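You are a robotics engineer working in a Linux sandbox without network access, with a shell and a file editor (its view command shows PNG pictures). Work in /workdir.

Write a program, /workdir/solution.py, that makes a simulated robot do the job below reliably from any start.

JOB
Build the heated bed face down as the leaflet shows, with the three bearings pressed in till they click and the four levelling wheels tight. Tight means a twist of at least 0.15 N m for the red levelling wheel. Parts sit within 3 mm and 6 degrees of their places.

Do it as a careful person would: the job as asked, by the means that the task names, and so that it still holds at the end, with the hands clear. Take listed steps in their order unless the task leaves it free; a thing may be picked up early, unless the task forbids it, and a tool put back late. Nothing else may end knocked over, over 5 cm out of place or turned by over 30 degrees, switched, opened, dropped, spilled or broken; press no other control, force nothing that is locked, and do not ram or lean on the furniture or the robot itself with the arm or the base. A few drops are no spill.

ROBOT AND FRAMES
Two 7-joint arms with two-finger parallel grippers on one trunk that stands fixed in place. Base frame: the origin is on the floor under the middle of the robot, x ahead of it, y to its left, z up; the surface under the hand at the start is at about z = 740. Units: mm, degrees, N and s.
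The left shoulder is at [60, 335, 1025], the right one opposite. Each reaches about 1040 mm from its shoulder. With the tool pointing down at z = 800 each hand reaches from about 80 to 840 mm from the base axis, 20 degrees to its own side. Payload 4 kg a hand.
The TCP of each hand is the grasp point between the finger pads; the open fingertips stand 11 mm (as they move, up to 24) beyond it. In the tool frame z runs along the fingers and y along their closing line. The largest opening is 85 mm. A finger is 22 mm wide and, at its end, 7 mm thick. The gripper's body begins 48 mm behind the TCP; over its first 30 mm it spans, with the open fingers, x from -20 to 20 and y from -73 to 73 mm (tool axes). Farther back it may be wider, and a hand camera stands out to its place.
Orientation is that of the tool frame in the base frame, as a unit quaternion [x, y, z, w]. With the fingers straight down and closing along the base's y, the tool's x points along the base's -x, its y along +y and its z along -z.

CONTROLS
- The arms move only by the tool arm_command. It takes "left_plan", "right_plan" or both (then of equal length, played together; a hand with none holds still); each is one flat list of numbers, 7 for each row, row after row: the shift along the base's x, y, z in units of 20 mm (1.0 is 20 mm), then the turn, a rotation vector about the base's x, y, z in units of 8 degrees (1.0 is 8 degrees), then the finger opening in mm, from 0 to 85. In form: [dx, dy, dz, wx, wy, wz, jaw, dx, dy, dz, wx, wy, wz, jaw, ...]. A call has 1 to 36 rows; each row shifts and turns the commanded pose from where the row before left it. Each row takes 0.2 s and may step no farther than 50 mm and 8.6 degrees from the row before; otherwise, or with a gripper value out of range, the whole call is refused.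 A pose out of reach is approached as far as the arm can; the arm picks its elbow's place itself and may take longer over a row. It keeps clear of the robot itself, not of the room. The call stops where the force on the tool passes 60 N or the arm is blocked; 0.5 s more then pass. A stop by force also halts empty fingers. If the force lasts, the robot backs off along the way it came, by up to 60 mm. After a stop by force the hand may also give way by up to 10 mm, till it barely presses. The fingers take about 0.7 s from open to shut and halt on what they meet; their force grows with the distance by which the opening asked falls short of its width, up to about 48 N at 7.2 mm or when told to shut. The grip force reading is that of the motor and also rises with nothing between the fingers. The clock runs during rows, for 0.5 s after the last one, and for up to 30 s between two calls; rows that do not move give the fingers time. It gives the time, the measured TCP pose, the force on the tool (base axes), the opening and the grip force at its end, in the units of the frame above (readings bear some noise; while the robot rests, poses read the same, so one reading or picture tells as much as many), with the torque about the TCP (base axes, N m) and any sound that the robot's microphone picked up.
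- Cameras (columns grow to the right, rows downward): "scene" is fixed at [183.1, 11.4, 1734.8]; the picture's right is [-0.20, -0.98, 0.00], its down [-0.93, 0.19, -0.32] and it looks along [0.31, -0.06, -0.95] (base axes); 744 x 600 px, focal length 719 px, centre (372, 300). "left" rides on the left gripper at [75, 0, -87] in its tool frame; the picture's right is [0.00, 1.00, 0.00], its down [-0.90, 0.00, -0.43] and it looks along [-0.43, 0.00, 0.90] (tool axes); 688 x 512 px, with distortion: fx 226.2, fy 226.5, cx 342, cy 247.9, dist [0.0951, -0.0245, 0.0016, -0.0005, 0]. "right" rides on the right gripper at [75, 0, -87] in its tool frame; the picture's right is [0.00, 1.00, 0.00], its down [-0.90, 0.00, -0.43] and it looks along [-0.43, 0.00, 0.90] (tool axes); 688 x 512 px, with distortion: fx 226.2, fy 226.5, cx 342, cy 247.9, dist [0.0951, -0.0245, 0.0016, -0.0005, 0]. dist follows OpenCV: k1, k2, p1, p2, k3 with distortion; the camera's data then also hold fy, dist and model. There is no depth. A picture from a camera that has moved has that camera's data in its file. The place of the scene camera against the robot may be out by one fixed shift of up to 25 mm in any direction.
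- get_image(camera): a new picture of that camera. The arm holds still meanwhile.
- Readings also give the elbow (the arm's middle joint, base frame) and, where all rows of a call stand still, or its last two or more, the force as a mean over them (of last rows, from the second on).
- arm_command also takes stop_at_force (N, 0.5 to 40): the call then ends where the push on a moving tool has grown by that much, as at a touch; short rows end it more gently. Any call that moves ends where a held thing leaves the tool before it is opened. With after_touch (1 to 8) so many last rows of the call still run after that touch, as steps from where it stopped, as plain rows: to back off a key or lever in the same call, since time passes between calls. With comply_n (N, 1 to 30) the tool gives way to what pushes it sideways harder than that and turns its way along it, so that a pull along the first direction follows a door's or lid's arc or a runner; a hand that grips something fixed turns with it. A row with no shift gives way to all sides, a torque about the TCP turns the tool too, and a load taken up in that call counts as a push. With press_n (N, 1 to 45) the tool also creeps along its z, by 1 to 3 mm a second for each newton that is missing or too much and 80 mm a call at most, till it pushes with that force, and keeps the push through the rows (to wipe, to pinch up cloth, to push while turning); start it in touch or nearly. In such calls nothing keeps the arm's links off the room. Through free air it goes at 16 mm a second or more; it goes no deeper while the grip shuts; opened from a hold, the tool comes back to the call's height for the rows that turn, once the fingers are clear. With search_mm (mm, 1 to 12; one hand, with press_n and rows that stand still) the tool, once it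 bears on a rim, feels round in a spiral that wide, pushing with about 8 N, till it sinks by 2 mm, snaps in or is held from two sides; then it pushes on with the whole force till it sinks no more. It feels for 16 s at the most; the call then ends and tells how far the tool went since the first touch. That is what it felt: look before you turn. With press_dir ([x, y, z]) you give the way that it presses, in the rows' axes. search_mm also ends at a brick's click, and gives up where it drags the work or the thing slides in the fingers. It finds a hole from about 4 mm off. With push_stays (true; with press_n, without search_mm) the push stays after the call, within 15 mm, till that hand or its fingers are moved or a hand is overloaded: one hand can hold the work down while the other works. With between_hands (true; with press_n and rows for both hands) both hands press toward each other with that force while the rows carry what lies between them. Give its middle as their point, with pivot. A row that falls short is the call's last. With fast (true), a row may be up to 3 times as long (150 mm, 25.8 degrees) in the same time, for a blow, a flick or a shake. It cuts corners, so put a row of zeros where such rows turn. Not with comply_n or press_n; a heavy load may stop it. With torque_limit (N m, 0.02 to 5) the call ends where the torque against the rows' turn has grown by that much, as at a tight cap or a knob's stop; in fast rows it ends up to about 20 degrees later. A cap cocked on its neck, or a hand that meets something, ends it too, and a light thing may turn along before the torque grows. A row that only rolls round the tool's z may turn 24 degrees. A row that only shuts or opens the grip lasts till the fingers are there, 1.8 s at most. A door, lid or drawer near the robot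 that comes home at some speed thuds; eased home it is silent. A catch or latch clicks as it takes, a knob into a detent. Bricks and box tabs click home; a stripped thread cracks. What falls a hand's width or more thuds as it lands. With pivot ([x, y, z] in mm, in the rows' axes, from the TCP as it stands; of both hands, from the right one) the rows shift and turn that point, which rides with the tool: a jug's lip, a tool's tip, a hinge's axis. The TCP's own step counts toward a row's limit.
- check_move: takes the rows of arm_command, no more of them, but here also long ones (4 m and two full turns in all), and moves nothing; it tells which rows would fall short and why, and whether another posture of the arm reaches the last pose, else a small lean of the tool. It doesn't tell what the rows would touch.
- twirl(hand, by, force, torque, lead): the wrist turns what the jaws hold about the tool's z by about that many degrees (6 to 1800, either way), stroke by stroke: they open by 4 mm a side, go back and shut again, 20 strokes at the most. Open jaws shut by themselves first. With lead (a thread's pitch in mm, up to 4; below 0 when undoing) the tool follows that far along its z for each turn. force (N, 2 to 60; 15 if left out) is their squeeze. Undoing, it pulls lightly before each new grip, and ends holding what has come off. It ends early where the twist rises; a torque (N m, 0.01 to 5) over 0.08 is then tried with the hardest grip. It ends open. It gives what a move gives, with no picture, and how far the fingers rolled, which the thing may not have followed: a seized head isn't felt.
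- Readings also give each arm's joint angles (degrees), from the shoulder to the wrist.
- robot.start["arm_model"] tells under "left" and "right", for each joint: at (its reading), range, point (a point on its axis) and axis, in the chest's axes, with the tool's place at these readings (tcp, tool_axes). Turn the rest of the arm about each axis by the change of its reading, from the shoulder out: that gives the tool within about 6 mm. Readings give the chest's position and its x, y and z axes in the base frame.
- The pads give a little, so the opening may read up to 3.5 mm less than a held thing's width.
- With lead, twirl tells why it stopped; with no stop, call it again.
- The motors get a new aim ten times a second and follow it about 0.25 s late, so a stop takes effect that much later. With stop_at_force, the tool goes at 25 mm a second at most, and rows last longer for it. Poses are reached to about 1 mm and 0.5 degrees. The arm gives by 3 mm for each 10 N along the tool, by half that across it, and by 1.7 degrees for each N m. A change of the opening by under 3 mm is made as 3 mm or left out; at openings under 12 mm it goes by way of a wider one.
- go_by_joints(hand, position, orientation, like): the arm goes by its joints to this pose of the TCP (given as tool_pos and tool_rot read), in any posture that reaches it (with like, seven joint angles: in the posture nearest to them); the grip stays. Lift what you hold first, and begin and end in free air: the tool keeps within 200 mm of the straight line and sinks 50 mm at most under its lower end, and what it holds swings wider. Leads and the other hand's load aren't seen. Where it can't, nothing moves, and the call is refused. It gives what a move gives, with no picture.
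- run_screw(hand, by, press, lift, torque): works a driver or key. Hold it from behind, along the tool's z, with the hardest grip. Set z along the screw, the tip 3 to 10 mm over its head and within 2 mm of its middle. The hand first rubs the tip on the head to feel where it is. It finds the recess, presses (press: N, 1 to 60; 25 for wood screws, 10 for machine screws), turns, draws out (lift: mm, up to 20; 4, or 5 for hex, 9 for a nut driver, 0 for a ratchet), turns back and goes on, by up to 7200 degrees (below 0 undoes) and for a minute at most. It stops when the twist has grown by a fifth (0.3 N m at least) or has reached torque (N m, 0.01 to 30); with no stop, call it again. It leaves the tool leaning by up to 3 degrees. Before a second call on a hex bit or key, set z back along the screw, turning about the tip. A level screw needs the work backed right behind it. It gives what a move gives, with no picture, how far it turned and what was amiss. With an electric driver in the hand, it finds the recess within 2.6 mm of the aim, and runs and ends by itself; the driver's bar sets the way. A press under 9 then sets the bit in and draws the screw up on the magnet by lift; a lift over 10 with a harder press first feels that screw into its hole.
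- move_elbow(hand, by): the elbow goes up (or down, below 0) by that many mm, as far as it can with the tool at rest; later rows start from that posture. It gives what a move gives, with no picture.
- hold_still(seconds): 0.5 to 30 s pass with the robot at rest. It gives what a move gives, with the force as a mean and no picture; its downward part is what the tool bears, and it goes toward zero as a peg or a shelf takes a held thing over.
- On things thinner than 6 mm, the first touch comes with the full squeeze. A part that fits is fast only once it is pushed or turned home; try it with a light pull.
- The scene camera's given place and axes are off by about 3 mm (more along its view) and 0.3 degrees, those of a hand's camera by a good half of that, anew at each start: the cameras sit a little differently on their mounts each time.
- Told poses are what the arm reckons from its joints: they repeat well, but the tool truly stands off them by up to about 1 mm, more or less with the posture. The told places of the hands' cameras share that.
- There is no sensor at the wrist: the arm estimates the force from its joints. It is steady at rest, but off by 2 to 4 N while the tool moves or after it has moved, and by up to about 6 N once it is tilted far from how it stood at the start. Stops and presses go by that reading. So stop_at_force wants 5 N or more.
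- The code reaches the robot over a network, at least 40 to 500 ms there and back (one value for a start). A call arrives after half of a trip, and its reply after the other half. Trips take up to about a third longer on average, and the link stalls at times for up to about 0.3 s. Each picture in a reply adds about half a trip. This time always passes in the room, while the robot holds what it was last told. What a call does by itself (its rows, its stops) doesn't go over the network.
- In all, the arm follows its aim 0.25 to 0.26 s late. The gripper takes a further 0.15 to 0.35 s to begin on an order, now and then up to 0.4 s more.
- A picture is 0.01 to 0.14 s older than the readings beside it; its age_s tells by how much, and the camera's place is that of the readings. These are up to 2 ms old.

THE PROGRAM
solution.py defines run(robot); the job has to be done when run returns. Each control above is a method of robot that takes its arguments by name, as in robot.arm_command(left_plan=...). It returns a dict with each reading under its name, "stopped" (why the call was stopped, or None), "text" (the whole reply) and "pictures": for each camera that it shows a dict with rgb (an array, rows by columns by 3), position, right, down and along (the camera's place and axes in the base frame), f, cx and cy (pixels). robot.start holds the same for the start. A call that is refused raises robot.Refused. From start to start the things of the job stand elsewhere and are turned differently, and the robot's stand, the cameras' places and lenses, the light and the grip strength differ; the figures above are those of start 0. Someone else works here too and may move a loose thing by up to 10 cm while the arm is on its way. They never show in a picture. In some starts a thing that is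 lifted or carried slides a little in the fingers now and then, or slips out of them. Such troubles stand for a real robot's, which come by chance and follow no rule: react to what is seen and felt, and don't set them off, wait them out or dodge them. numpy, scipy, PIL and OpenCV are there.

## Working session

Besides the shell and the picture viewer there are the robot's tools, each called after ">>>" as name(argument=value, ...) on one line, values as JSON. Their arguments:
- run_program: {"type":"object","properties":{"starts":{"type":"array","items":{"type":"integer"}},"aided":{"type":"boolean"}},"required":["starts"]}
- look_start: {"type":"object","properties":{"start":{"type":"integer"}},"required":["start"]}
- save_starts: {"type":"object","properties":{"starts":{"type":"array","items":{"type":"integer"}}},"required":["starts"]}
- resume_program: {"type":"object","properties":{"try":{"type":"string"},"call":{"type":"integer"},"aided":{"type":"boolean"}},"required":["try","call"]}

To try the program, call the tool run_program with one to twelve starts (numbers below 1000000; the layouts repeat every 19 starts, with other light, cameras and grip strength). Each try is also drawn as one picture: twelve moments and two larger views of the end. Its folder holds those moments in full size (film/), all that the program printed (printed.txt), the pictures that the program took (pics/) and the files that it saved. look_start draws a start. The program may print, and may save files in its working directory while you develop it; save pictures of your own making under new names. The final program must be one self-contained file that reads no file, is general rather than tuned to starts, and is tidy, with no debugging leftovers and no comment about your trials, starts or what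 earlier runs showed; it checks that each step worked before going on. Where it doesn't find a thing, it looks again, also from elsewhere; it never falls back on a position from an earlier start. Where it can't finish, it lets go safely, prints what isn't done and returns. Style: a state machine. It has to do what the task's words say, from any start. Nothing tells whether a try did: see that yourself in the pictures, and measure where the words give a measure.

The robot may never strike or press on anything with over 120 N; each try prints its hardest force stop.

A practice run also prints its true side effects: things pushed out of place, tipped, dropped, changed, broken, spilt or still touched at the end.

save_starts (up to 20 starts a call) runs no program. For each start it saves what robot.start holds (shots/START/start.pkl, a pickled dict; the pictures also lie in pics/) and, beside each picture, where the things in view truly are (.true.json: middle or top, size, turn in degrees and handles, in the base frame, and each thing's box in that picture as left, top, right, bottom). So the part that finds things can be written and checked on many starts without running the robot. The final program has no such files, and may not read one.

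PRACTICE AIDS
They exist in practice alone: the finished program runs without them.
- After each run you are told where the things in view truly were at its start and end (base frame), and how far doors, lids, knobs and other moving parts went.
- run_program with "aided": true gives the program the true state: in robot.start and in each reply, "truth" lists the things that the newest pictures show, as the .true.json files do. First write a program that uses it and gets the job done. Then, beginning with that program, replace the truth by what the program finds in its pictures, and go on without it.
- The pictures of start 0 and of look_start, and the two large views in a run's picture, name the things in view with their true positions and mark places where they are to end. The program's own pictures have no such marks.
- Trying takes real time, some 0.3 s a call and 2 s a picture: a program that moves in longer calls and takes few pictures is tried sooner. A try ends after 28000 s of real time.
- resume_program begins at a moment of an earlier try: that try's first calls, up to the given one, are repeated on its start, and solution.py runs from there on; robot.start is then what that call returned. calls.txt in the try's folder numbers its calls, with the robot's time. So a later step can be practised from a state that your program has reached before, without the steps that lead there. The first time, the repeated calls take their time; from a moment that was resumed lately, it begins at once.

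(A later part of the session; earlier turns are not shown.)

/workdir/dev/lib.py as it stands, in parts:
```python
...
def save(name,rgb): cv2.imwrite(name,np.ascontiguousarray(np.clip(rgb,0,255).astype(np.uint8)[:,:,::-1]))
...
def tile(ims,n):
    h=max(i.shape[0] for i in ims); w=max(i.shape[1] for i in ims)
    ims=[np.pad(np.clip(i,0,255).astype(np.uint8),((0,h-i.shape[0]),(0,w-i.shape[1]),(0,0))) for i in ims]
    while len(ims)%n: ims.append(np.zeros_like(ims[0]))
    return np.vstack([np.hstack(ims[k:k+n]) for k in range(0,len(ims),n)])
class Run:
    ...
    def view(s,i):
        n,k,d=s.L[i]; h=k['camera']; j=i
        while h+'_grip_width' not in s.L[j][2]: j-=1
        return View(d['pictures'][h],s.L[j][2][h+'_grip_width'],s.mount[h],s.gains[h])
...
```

>>> run_program(starts=[29,30,31,32,33,34,35,36,37], aided=true)

```text
start 29: the program ran to its end; ended at 7 s after 8 calls; force stops 0; side effects: none; picture: runs/015_start29/film.png
truly, at the start (base frame, mm): heated bed plate middle [640.0, 72.0, 759.0], turned 90.0 degrees; cork pad middle [780.0, 64.0, 745.0], turned -22.0 degrees; cork pad middle [502.0, -61.0, 745.0], turned 97.0 degrees; cable bracket middle [675.0, -61.0, 748.0], turned 125.0 degrees; short spacer middle [611.0, -44.0, 747.0], turned 101.0 degrees; long spacer middle [505.0, 162.0, 749.0], turned 167.0 degrees; long spacer middle [463.0, 6.0, 749.0], turned 20.0 degrees; long spacer middle [693.0, -131.0, 749.0], turned -152.0 degrees; bed carriage middle [675.0, 265.0, 751.0], turned -179.0 degrees; red levelling wheel middle [481.0, -167.0, 747.0], turned -68.0 degrees; red levelling wheel middle [602.0, -183.0, 747.0], turned -79.0 degrees; red levelling wheel middle [497.0, 76.0, 747.0], turned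 25.0 degrees; red levelling wheel middle [772.0, -269.0, 747.0], turned -173.0 degrees; linear bearing middle [444.0, 334.0, 752.0], turned -57.0 degrees; linear bearing middle [471.0, 292.0, 752.0], turned -57.0 degrees; linear bearing middle [498.0, 250.0, 752.0], turned -57.0 degrees
truly, at the end (base frame, mm): heated bed plate middle [640.0, 72.0, 759.0], turned 90.0 degrees; cork pad middle [780.0, 64.0, 745.0], turned -22.0 degrees; cork pad middle [502.0, -61.0, 745.0], turned 97.0 degrees; cable bracket middle [675.0, -61.0, 748.0], turned 125.0 degrees; short spacer middle [611.0, -44.0, 747.0], turned 101.0 degrees; long spacer middle [505.0, 162.0, 749.0], turned 167.0 degrees; long spacer middle [463.0, 6.0, 749.0], turned 20.0 degrees; long spacer middle [693.0, -131.0, 749.0], turned -152.0 degrees; bed carriage middle [675.0, 265.0, 751.0], turned -179.0 degrees; red levelling wheel middle [481.0, -167.0, 747.0], turned -68.0 degrees; red levelling wheel middle [602.0, -183.0, 747.0], turned -79.0 degrees; red levelling wheel middle [497.0, 76.0, 747.0], turned 25.0 degrees; red levelling wheel middle [772.0, -269.0, 747.0], turned -173.0 degrees; linear bearing middle [444.0, 334.0, 752.0], turned -57.0 degrees; linear bearing middle [471.0, 292.0, 752.0], turned -57.0 degrees; linear bearing middle [498.0, 250.0, 752.0], turned -57.0 degrees

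start 30: the program ran to its end; ended at 9 s after 8 calls; force stops 0; side effects: none; picture: runs/015_start30/film.png
truly, at the start (base frame, mm): heated bed plate middle [592.0, 19.0, 759.0], turned -86.0 degrees; cork pad middle [527.0, -139.0, 745.0], turned 27.0 degrees; cork pad middle [709.0, -271.0, 745.0], turned 119.0 degrees; cable bracket middle [391.0, 181.0, 748.0], turned -93.0 degrees; short spacer middle [384.0, 28.0, 747.0], turned 127.0 degrees; long spacer middle [481.0, -39.0, 749.0], turned -92.0 degrees; long spacer middle [422.0, -164.0, 749.0], turned 70.0 degrees; long spacer middle [374.0, -230.0, 749.0], turned 137.0 degrees; bed carriage middle [609.0, 222.0, 751.0], turned -122.0 degrees; red levelling wheel middle [831.0, -196.0, 747.0], turned 134.0 degrees; red levelling wheel middle [413.0, -37.0, 747.0], turned 138.0 degrees; red levelling wheel middle [711.0, -125.0, 747.0], turned 24.0 degrees; red levelling wheel middle [445.0, -280.0, 747.0], turned 12.0 degrees; linear bearing middle [471.0, 294.0, 752.0], turned -88.0 degrees; linear bearing middle [472.0, 244.0, 752.0], turned -88.0 degrees; linear bearing middle [473.0, 194.0, 752.0], turned -88.0 degrees
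truly, at the end (base frame, mm): heated bed plate middle [592.0, 19.0, 759.0], turned -86.0 degrees; cork pad middle [527.0, -139.0, 745.0], turned 27.0 degrees; cork pad middle [709.0, -271.0, 745.0], turned 119.0 degrees; cable bracket middle [391.0, 181.0, 748.0], turned -93.0 degrees; long spacer middle [481.0, -39.0, 749.0], turned -92.0 degrees; bed carriage middle [609.0, 222.0, 751.0], turned -122.0 degrees; red levelling wheel middle [831.0, -196.0, 747.0], turned 134.0 degrees; red levelling wheel middle [711.0, -125.0, 747.0], turned 24.0 degrees; red levelling wheel middle [445.0, -280.0, 747.0], turned 12.0 degrees; linear bearing middle [471.0, 294.0, 752.0], turned -88.0 degrees; linear bearing middle [472.0, 244.0, 752.0], turned -88.0 degrees; linear bearing middle [473.0, 194.0, 752.0], turned -88.0 degrees; leaflet middle [858.0, 121.0, 873.0], turned -88.0 degrees; electric cross screwdriver middle [688.0, 466.0, 899.0], turned 0.0 degrees; way bar (green end pushed in: it drives in; red: o middle [688.0, 462.0, 848.0], slid to 5.0 (shut -5.0, open 5.0); teal thumb nut middle [625.0, -372.0, 749.0], turned -90.0 degrees
truly, parts that move: way bar (green end pushed in: it drives in; red: o slides from -5 (shut) to 5 (open) mm: 5 at the start, 5 to 5 on the way, 5 at the end

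start 31: the program ran to its end; ended at 8 s after 8 calls; force stops 0; side effects: none; picture: runs/015_start31/film.png
truly, at the start (base frame, mm): heated bed plate middle [626.0, 203.0, 759.0], turned -119.0 degrees; cork pad middle [697.0, -7.0, 745.0], turned -178.0 degrees; cork pad middle [716.0, -185.0, 745.0], turned -141.0 degrees; cable bracket middle [619.0, -46.0, 748.0], turned -51.0 degrees; short spacer middle [395.0, -64.0, 747.0], turned -118.0 degrees; long spacer middle [621.0, 22.0, 749.0], turned -157.0 degrees; long spacer middle [388.0, -148.0, 749.0], turned -85.0 degrees; long spacer middle [523.0, -91.0, 749.0], turned -115.0 degrees; bed carriage middle [592.0, 423.0, 751.0], turned -92.0 degrees; red levelling wheel middle [399.0, 136.0, 747.0], turned -41.0 degrees; red levelling wheel middle [578.0, -126.0, 747.0], turned 167.0 degrees; red levelling wheel middle [455.0, -156.0, 747.0], turned -129.0 degrees; red levelling wheel middle [403.0, 42.0, 747.0], turned 173.0 degrees; linear bearing middle [426.0, 333.0, 752.0], turned -103.0 degrees; linear bearing middle [415.0, 284.0, 752.0], turned -103.0 degrees; linear bearing middle [403.0, 235.0, 752.0], turned -103.0 degrees
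truly, at the end (base frame, mm): heated bed plate middle [626.0, 203.0, 759.0], turned -119.0 degrees; cork pad middle [697.0, -7.0, 745.0], turned -178.0 degrees; cork pad middle [716.0, -185.0, 745.0], turned -141.0 degrees; cable bracket middle [619.0, -46.0, 748.0], turned -51.0 degrees; short spacer middle [395.0, -64.0, 747.0], turned -118.0 degrees; long spacer middle [621.0, 22.0, 749.0], turned -157.0 degrees; long spacer middle [388.0, -148.0, 749.0], turned -85.0 degrees; long spacer middle [523.0, -91.0, 749.0], turned -115.0 degrees; bed carriage middle [592.0, 423.0, 751.0], turned -92.0 degrees; red levelling wheel middle [399.0, 136.0, 747.0], turned -41.0 degrees; red levelling wheel middle [578.0, -126.0, 747.0], turned 167.0 degrees; red levelling wheel middle [455.0, -156.0, 747.0], turned -129.0 degrees; red levelling wheel middle [403.0, 42.0, 747.0], turned 173.0 degrees; linear bearing middle [415.0, 284.0, 752.0], turned -103.0 degrees; linear bearing middle [403.0, 235.0, 752.0], turned -103.0 degrees; teal thumb nut middle [625.0, -272.0, 749.0], turned -90.0 degrees

start 32: the program ran to its end; ended at 15 s after 9 calls; force stops 0; side effects: none; picture: runs/015_start32/film.png
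truly, at the start (base frame, mm): heated bed plate middle [652.0, 42.0, 759.0], turned -86.0 degrees; cork pad middle [713.0, -148.0, 745.0], turned 98.0 degrees; cork pad middle [748.0, -263.0, 745.0], turned -85.0 degrees; cable bracket middle [479.0, 312.0, 748.0], turned -174.0 degrees; short spacer middle [469.0, -257.0, 747.0], turned 89.0 degrees; long spacer middle [527.0, 308.0, 749.0], turned -29.0 degrees; long spacer middle [539.0, 174.0, 749.0], turned 17.0 degrees; long spacer middle [530.0, -8.0, 749.0], turned 9.0 degrees; bed carriage middle [717.0, 299.0, 751.0], turned -11.0 degrees; red levelling wheel middle [604.0, -168.0, 747.0], turned 40.0 degrees; red levelling wheel middle [443.0, 162.0, 747.0], turned 54.0 degrees; red levelling wheel middle [481.0, -91.0, 747.0], turned 29.0 degrees; red levelling wheel middle [777.0, -6.0, 747.0], turned -153.0 degrees; linear bearing middle [586.0, 350.0, 752.0], turned -93.0 degrees; linear bearing middle [583.0, 300.0, 752.0], turned -93.0 degrees; linear bearing middle [580.0, 250.0, 752.0], turned -93.0 degrees
truly, at the end (base frame, mm): heated bed plate middle [652.0, 42.0, 759.0], turned -86.0 degrees; cork pad middle [713.0, -148.0, 745.0], turned 98.0 degrees; cork pad middle [748.0, -263.0, 745.0], turned -85.0 degrees; cable bracket middle [479.0, 312.0, 748.0], turned -174.0 degrees; short spacer middle [469.0, -257.0, 747.0], turned 89.0 degrees; long spacer middle [527.0, 308.0, 749.0], turned -29.0 degrees; long spacer middle [539.0, 174.0, 749.0], turned 17.0 degrees; long spacer middle [530.0, -8.0, 749.0], turned 9.0 degrees; bed carriage middle [717.0, 299.0, 751.0], turned -11.0 degrees; red levelling wheel middle [604.0, -168.0, 747.0], turned 40.0 degrees; red levelling wheel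 middle [443.0, 162.0, 747.0], turned 54.0 degrees; red levelling wheel middle [481.0, -91.0, 747.0], turned 29.0 degrees; red levelling wheel middle [777.0, -6.0, 747.0], turned -153.0 degrees; linear bearing middle [586.0, 350.0, 752.0], turned -93.0 degrees; linear bearing middle [583.0, 300.0, 752.0], turned -93.0 degrees; linear bearing middle [580.0, 250.0, 752.0], turned -93.0 degrees

start 33: the program ran to its end; ended at 9 s after 8 calls; force stops 0; side effects: none; picture: runs/015_start33/film.png
truly, at the start (base frame, mm): heated bed plate middle [627.0, -5.0, 759.0], turned -82.0 degrees; cork pad middle [782.0, -54.0, 745.0], turned -51.0 degrees; cork pad middle [831.0, -330.0, 745.0], turned 66.0 degrees; cable bracket middle [448.0, 36.0, 748.0], turned -158.0 degrees; short spacer middle [663.0, -118.0, 747.0], turned 144.0 degrees; long spacer middle [721.0, 107.0, 749.0], turned -149.0 degrees; long spacer middle [534.0, -167.0, 749.0], turned 171.0 degrees; long spacer middle [572.0, 124.0, 749.0], turned -147.0 degrees; bed carriage middle [700.0, 209.0, 751.0], turned 178.0 degrees; red levelling wheel middle [588.0, -156.0, 747.0], turned -175.0 degrees; red levelling wheel middle [490.0, -33.0, 747.0], turned 162.0 degrees; red levelling wheel middle [430.0, -222.0, 747.0], turned -170.0 degrees; red levelling wheel middle [511.0, -250.0, 747.0], turned 59.0 degrees; linear bearing middle [490.0, 246.0, 752.0], turned -86.0 degrees; linear bearing middle [494.0, 196.0, 752.0], turned -86.0 degrees; linear bearing middle [497.0, 146.0, 752.0], turned -86.0 degrees
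truly, at the end (base frame, mm): heated bed plate middle [627.0, -5.0, 759.0], turned -82.0 degrees; cork pad middle [782.0, -54.0, 745.0], turned -51.0 degrees; cork pad middle [831.0, -330.0, 745.0], turned 66.0 degrees; cable bracket middle [448.0, 36.0, 748.0], turned -158.0 degrees; short spacer middle [663.0, -118.0, 747.0], turned 144.0 degrees; long spacer middle [721.0, 107.0, 749.0], turned -149.0 degrees; long spacer middle [534.0, -167.0, 749.0], turned 171.0 degrees; long spacer middle [572.0, 124.0, 749.0], turned -147.0 degrees; bed carriage middle [700.0, 209.0, 751.0], turned 178.0 degrees; red levelling wheel middle [588.0, -156.0, 747.0], turned -175.0 degrees; red levelling wheel middle [490.0, -33.0, 747.0], turned 162.0 degrees; red levelling wheel middle [430.0, -222.0, 747.0], turned -170.0 degrees; red levelling wheel middle [511.0, -250.0, 747.0], turned 59.0 degrees; linear bearing middle [490.0, 246.0, 752.0], turned -86.0 degrees; linear bearing middle [494.0, 196.0, 752.0], turned -86.0 degrees; linear bearing middle [497.0, 146.0, 752.0], turned -86.0 degrees

start 34: the program ran to its end; ended at 8 s after 8 calls; force stops 0; side effects: none; picture: runs/015_start34/film.png
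truly, at the start (base frame, mm): heated bed plate middle [666.0, 110.0, 759.0], turned 88.0 degrees; cork pad middle [704.0, -41.0, 745.0], turned -79.0 degrees; cork pad middle [700.0, -266.0, 745.0], turned -151.0 degrees; cable bracket middle [438.0, -10.0, 748.0], turned -168.0 degrees; short spacer middle [382.0, 195.0, 747.0], turned 76.0 degrees; long spacer middle [468.0, 75.0, 749.0], turned 127.0 degrees; long spacer middle [626.0, -88.0, 749.0], turned 35.0 degrees; long spacer middle [380.0, -74.0, 749.0], turned -156.0 degrees; bed carriage middle [603.0, 307.0, 751.0], turned -104.0 degrees; red levelling wheel middle [702.0, -131.0, 747.0], turned -92.0 degrees; red levelling wheel middle [399.0, -198.0, 747.0], turned -32.0 degrees; red levelling wheel middle [513.0, -6.0, 747.0], turned -139.0 degrees; red levelling wheel middle [539.0, -177.0, 747.0], turned -136.0 degrees; linear bearing middle [477.0, 296.0, 752.0], turned -90.0 degrees; linear bearing middle [477.0, 246.0, 752.0], turned -90.0 degrees; linear bearing middle [477.0, 196.0, 752.0], turned -90.0 degrees
truly, at the end (base frame, mm): heated bed plate middle [666.0, 110.0, 759.0], turned 88.0 degrees; cork pad middle [704.0, -41.0, 745.0], turned -79.0 degrees; cork pad middle [700.0, -266.0, 745.0], turned -151.0 degrees; short spacer middle [382.0, 195.0, 747.0], turned 76.0 degrees; long spacer middle [468.0, 75.0, 749.0], turned 127.0 degrees; long spacer middle [626.0, -88.0, 749.0], turned 35.0 degrees; bed carriage middle [603.0, 307.0, 751.0], turned -104.0 degrees; red levelling wheel middle [702.0, -131.0, 747.0], turned -92.0 degrees; red levelling wheel middle [399.0, -198.0, 747.0], turned -32.0 degrees; red levelling wheel middle [513.0, -6.0, 747.0], turned -139.0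 degrees; red levelling wheel middle [539.0, -177.0, 747.0], turned -136.0 degrees; linear bearing middle [477.0, 296.0, 752.0], turned -90.0 degrees; linear bearing middle [477.0, 246.0, 752.0], turned -90.0 degrees; linear bearing middle [477.0, 196.0, 752.0], turned -90.0 degrees; electric cross screwdriver middle [688.0, 466.0, 899.0], turned 0.0 degrees; way bar (green end pushed in: it drives in; red: o middle [688.0, 461.0, 848.0], slid to 5.0 (shut -5.0, open 5.0)
truly, parts that move: way bar (green end pushed in: it drives in; red: o slides from -5 (shut) to 5 (open) mm: 5 at the start, 5 to 5 on the way, 5 at the end

start 35: the program ran to its end; ended at 5 s after 8 calls; force stops 0; side effects: none; picture: runs/015_start35/film.png
truly, at the start (base frame, mm): heated bed plate middle [621.0, -6.0, 759.0], turned -88.0 degrees; cork pad middle [470.0, -7.0, 745.0], turned -103.0 degrees; cork pad middle [751.0, -238.0, 745.0], turned -158.0 degrees; cable bracket middle [450.0, 252.0, 748.0], turned -142.0 degrees; short spacer middle [604.0, -175.0, 747.0], turned 82.0 degrees; long spacer middle [773.0, 26.0, 749.0], turned -52.0 degrees; long spacer middle [461.0, 156.0, 749.0], turned 151.0 degrees; long spacer middle [671.0, -155.0, 749.0], turned -144.0 degrees; bed carriage middle [680.0, 183.0, 751.0], turned -18.0 degrees; red levelling wheel middle [460.0, -182.0, 747.0], turned 81.0 degrees; red levelling wheel middle [520.0, -296.0, 747.0], turned -50.0 degrees; red levelling wheel middle [437.0, -251.0, 747.0], turned 123.0 degrees; red levelling wheel middle [644.0, -244.0, 747.0], turned 0.0 degrees; linear bearing middle [547.0, 256.0, 752.0], turned -94.0 degrees; linear bearing middle [543.0, 206.0, 752.0], turned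 -94.0 degrees; linear bearing middle [540.0, 156.0, 752.0], turned -94.0 degrees
truly, at the end (base frame, mm): heated bed plate middle [621.0, -6.0, 759.0], turned -88.0 degrees; cork pad middle [470.0, -7.0, 745.0], turned -103.0 degrees; cork pad middle [751.0, -238.0, 745.0], turned -158.0 degrees; cable bracket middle [450.0, 252.0, 748.0], turned -142.0 degrees; short spacer middle [604.0, -175.0, 747.0], turned 82.0 degrees; long spacer middle [773.0, 26.0, 749.0], turned -52.0 degrees; long spacer middle [461.0, 156.0, 749.0], turned 151.0 degrees; long spacer middle [671.0, -155.0, 749.0], turned -144.0 degrees; bed carriage middle [680.0, 183.0, 751.0], turned -18.0 degrees; red levelling wheel middle [460.0, -182.0, 747.0], turned 81.0 degrees; red levelling wheel middle [520.0, -296.0, 747.0], turned -50.0 degrees; red levelling wheel middle [437.0, -251.0, 747.0], turned 123.0 degrees; red levelling wheel middle [644.0, -244.0, 747.0], turned 0.0 degrees; linear bearing middle [547.0, 256.0, 752.0], turned -94.0 degrees; linear bearing middle [543.0, 206.0, 752.0], turned -94.0 degrees; linear bearing middle [540.0, 156.0, 752.0], turned -94.0 degrees

start 36: the program ran to its end; ended at 8 s after 8 calls; force stops 0; side effects: none; picture: runs/015_start36/film.png
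truly, at the start (base frame, mm): heated bed plate middle [578.0, 25.0, 759.0], turned -93.0 degrees; cork pad middle [647.0, -116.0, 745.0], turned -116.0 degrees; cork pad middle [733.0, -287.0, 745.0], turned -78.0 degrees; cable bracket middle [421.0, -144.0, 748.0], turned -178.0 degrees; short spacer middle [377.0, 190.0, 747.0], turned -126.0 degrees; long spacer middle [430.0, 26.0, 749.0], turned 133.0 degrees; long spacer middle [425.0, 249.0, 749.0], turned 2.0 degrees; long spacer middle [396.0, -12.0, 749.0], turned -100.0 degrees; bed carriage middle [677.0, 240.0, 751.0], turned -70.0 degrees; red levelling wheel middle [524.0, -277.0, 747.0], turned 155.0 degrees; red levelling wheel middle [634.0, -203.0, 747.0], turned -87.0 degrees; red levelling wheel middle [532.0, -175.0, 747.0], turned -48.0 degrees; red levelling wheel middle [735.0, -18.0, 747.0], turned -117.0 degrees; linear bearing middle [478.0, 298.0, 752.0], turned -67.0 degrees; linear bearing middle [498.0, 252.0, 752.0], turned -67.0 degrees; linear bearing middle [518.0, 206.0, 752.0], turned -67.0 degrees
truly, at the end (base frame, mm): heated bed plate middle [578.0, 25.0, 759.0], turned -93.0 degrees; cork pad middle [647.0, -116.0, 745.0], turned -116.0 degrees; cork pad middle [733.0, -287.0, 745.0], turned -78.0 degrees; cable bracket middle [421.0, -144.0, 748.0], turned -178.0 degrees; long spacer middle [396.0, -12.0, 749.0], turned -100.0 degrees; bed carriage middle [677.0, 240.0, 751.0], turned -70.0 degrees; red levelling wheel middle [524.0, -277.0, 747.0], turned 155.0 degrees; red levelling wheel middle [634.0, -203.0, 747.0], turned -87.0 degrees; red levelling wheel middle [532.0, -175.0, 747.0], turned -48.0 degrees; red levelling wheel middle [735.0, -18.0, 747.0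], turned -117.0 degrees; linear bearing middle [478.0, 298.0, 752.0], turned -67.0 degrees; linear bearing middle [498.0, 252.0, 752.0], turned -67.0 degrees; linear bearing middle [518.0, 206.0, 752.0], turned -67.0 degrees; electric cross screwdriver middle [688.0, 466.0, 899.0], turned 0.0 degrees; way bar (green end pushed in: it drives in; red: o middle [688.0, 462.0, 848.0], slid to 5.0 (shut -5.0, open 5.0); teal thumb nut middle [625.0, -372.0, 749.0], turned -90.0 degrees
truly, parts that move: way bar (green end pushed in: it drives in; red: o slides from -5 (shut) to 5 (open) mm: 5 at the start, 5 to 5 on the way, 5 at the end

start 37: the program ran to its end; ended at 8 s after 8 calls; force stops 0; side effects: none; picture: runs/015_start37/film.png
truly, at the start (base frame, mm): heated bed plate middle [678.0, 45.0, 759.0], turned -85.0 degrees; cork pad middle [632.0, -134.0, 745.0], turned -109.0 degrees; cork pad middle [795.0, -231.0, 745.0], turned 139.0 degrees; cable bracket middle [430.0, -211.0, 748.0], turned -149.0 degrees; short spacer middle [643.0, 157.0, 747.0], turned 78.0 degrees; long spacer middle [472.0, -286.0, 749.0], turned -55.0 degrees; long spacer middle [496.0, -73.0, 749.0], turned -56.0 degrees; long spacer middle [535.0, 237.0, 749.0], turned 4.0 degrees; bed carriage middle [697.0, 311.0, 751.0], turned -24.0 degrees; red levelling wheel middle [540.0, -199.0, 747.0], turned 78.0 degrees; red levelling wheel middle [656.0, -253.0, 747.0], turned -48.0 degrees; red levelling wheel middle [555.0, -47.0, 747.0], turned 99.0 degrees; red levelling wheel middle [480.0, 63.0, 747.0], turned 83.0 degrees; linear bearing middle [483.0, 246.0, 752.0], turned -107.0 degrees; linear bearing middle [468.0, 198.0, 752.0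], turned -107.0 degrees; linear bearing middle [453.0, 150.0, 752.0], turned -107.0 degrees
truly, at the end (base frame, mm): heated bed plate middle [678.0, 45.0, 759.0], turned -85.0 degrees; cork pad middle [632.0, -134.0, 745.0], turned -109.0 degrees; cork pad middle [795.0, -231.0, 745.0], turned 139.0 degrees; cable bracket middle [430.0, -211.0, 748.0], turned -149.0 degrees; short spacer middle [643.0, 157.0, 747.0], turned 78.0 degrees; long spacer middle [472.0, -286.0, 749.0], turned -55.0 degrees; long spacer middle [496.0, -73.0, 749.0], turned -56.0 degrees; long spacer middle [535.0, 237.0, 749.0], turned 4.0 degrees; bed carriage middle [697.0, 311.0, 751.0], turned -24.0 degrees; red levelling wheel middle [540.0, -199.0, 747.0], turned 78.0 degrees; red levelling wheel middle [656.0, -253.0, 747.0], turned -48.0 degrees; red levelling wheel middle [555.0, -47.0, 747.0], turned 99.0 degrees; red levelling wheel middle [480.0, 63.0, 747.0], turned 83.0 degrees; linear bearing middle [483.0, 246.0, 752.0], turned -107.0 degrees; linear bearing middle [468.0, 198.0, 752.0], turned -107.0 degrees; linear bearing middle [453.0, 150.0, 752.0], turned -107.0 degrees
```

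```bash
cd /workdir; cat dev/e3.py | head -40; python3 - <<'E'
import sys; sys.path.insert(0,'dev')
from lib import *
r=Run('runs/009_start17'); print(r.pics)
ims=[cv2.resize(r.view(i).rgb[:380,140:540]*1.2,None,fx=1.2,fy=1.2,interpolation=cv2.INTER_CUBIC) for i in r.pics[:12]]
save('tmp/a.png',tile(ims,4))
E
```

```text
def run(robot):
    s=X(robot,Pose([576.82,24.97,740],spin(-92.14))); L,R=s.L,s.R; a=L; a.jaw=40
    s.on=[(PAD,Pose([x,0,3])) for x in (-30,30)]+[(LONG_SPACER,Pose(p+3*UP)) for p in SCREWS]+[(BRACKET,Pose(SCREWS[0])),(Shape('c','x',[box(-45,45,-43,43,21,24)]+[cylinder(10,21,24,*p[:2]) for p in SCREWS]),Pose([0,0,0]))]
    T=Pose([496.05,251.07,740],spin(-66.65))
    for k,(d,h) in enumerate(zip((-50,0,50),HOLDERS)):
        B=T*Pose([d,1.3,4.5])
        held=s.pick(a,BEARING,B,[0,0,5.7],(90,),24,see=False,spare=10); dbg('w',a.width)
        a.look()
        C=s.P*Pose([0,0,21])
        t=s.carry(a,held,C*Pose(h+5*UP)); s.go(a,t.shifted(UP*20)); v=a.look()
        f=fit(v,CARRIAGE,C,hidden=v.cover([(v.tool*held)(BEARING.solids[0])],2)); C=f.pose; dbg('carriage',C.p,C.yaw,f.support)
        t=s.carry(a,held,C*Pose(h+5*UP+[0,(0,1.5,0)[k],0]))
        a.move(t.shifted(UP*14)); a.move(t.shifted(UP*-3),step=1,stop_at_force=6); dbg('touch',a.measured.p-t.p,a.force); a.look(); s.show('bearing')
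        if k==0:
            for j in range(12):
                a.move(a.aim.shifted(UP*-1.5),stop_at_force=40); dbg('push',a.measured.p-t.p,a.force)
                if a.force[2]>45: break
        elif k==1:
            a.move(a.aim,press_n=45,rest=8); dbg('press',a.measured.p-t.p,a.force)
        else:
            a.grip(32); a.move(a.aim.shifted(UP*25)); a.look(); s.show('bearing'); a.grip(0)
            top=C(h+20*UP); g=Stance(top+UP*finger_reach(0),t.yaw)
            a.move(g.shifted(UP*12)); a.move(g.shifted(UP*-4),step=1,stop_at_force=6); dbg('touch',a.measured.p-g.p,a.force)
            a.move(a.aim,press_n=45,rest=8); dbg('press',a.measured.p-g.p,a.force)
        a.look(); s.show('bearing')
        if k<2: a.grip(32)
        a.move(a.aim.at(830)); a.look(); s.show('bearing'); s.show('plate')
    dbg('bearings done',s.robot.n)
    s.park(L); a=R
    held=s.pick(a,WHEEL,Pose([532,-175,740]),[0,0,4],(60,-60,120,-120),42)
    scr=SCREWS[2]; ys=lambda:[s.P.yaw+bearing_of(scr)]
    local=Pose(scr+24*UP)
    t=s.carry(a,held,s.P*local,ys()); s.go(a,t.shifted(UP*18)); v=a.look()
    P=s.plate(v,[(v.tool*held)(q) for q in WHEEL.solids]); t=s.carry(a,held,P*local,ys())
    a.move(t.shifted(UP*15.5)); dbg('err',a.measured.p-t.p)
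    a.move(a.aim.at(t.p[2]),step=1,stop_at_force=6); dbg('touch',a.measured.p-t.p,a.force,s.robot.n); a.look(); s.show('wheel')
    dbg('end',s.robot.n)
[2, 5, 7, 9, 12, 25, 28, 30, 33, 35, 37, 40, 42, 45, 47, 50, 52, 54, 57, 60, 65, 67, 70, 73, 76, 79]
```

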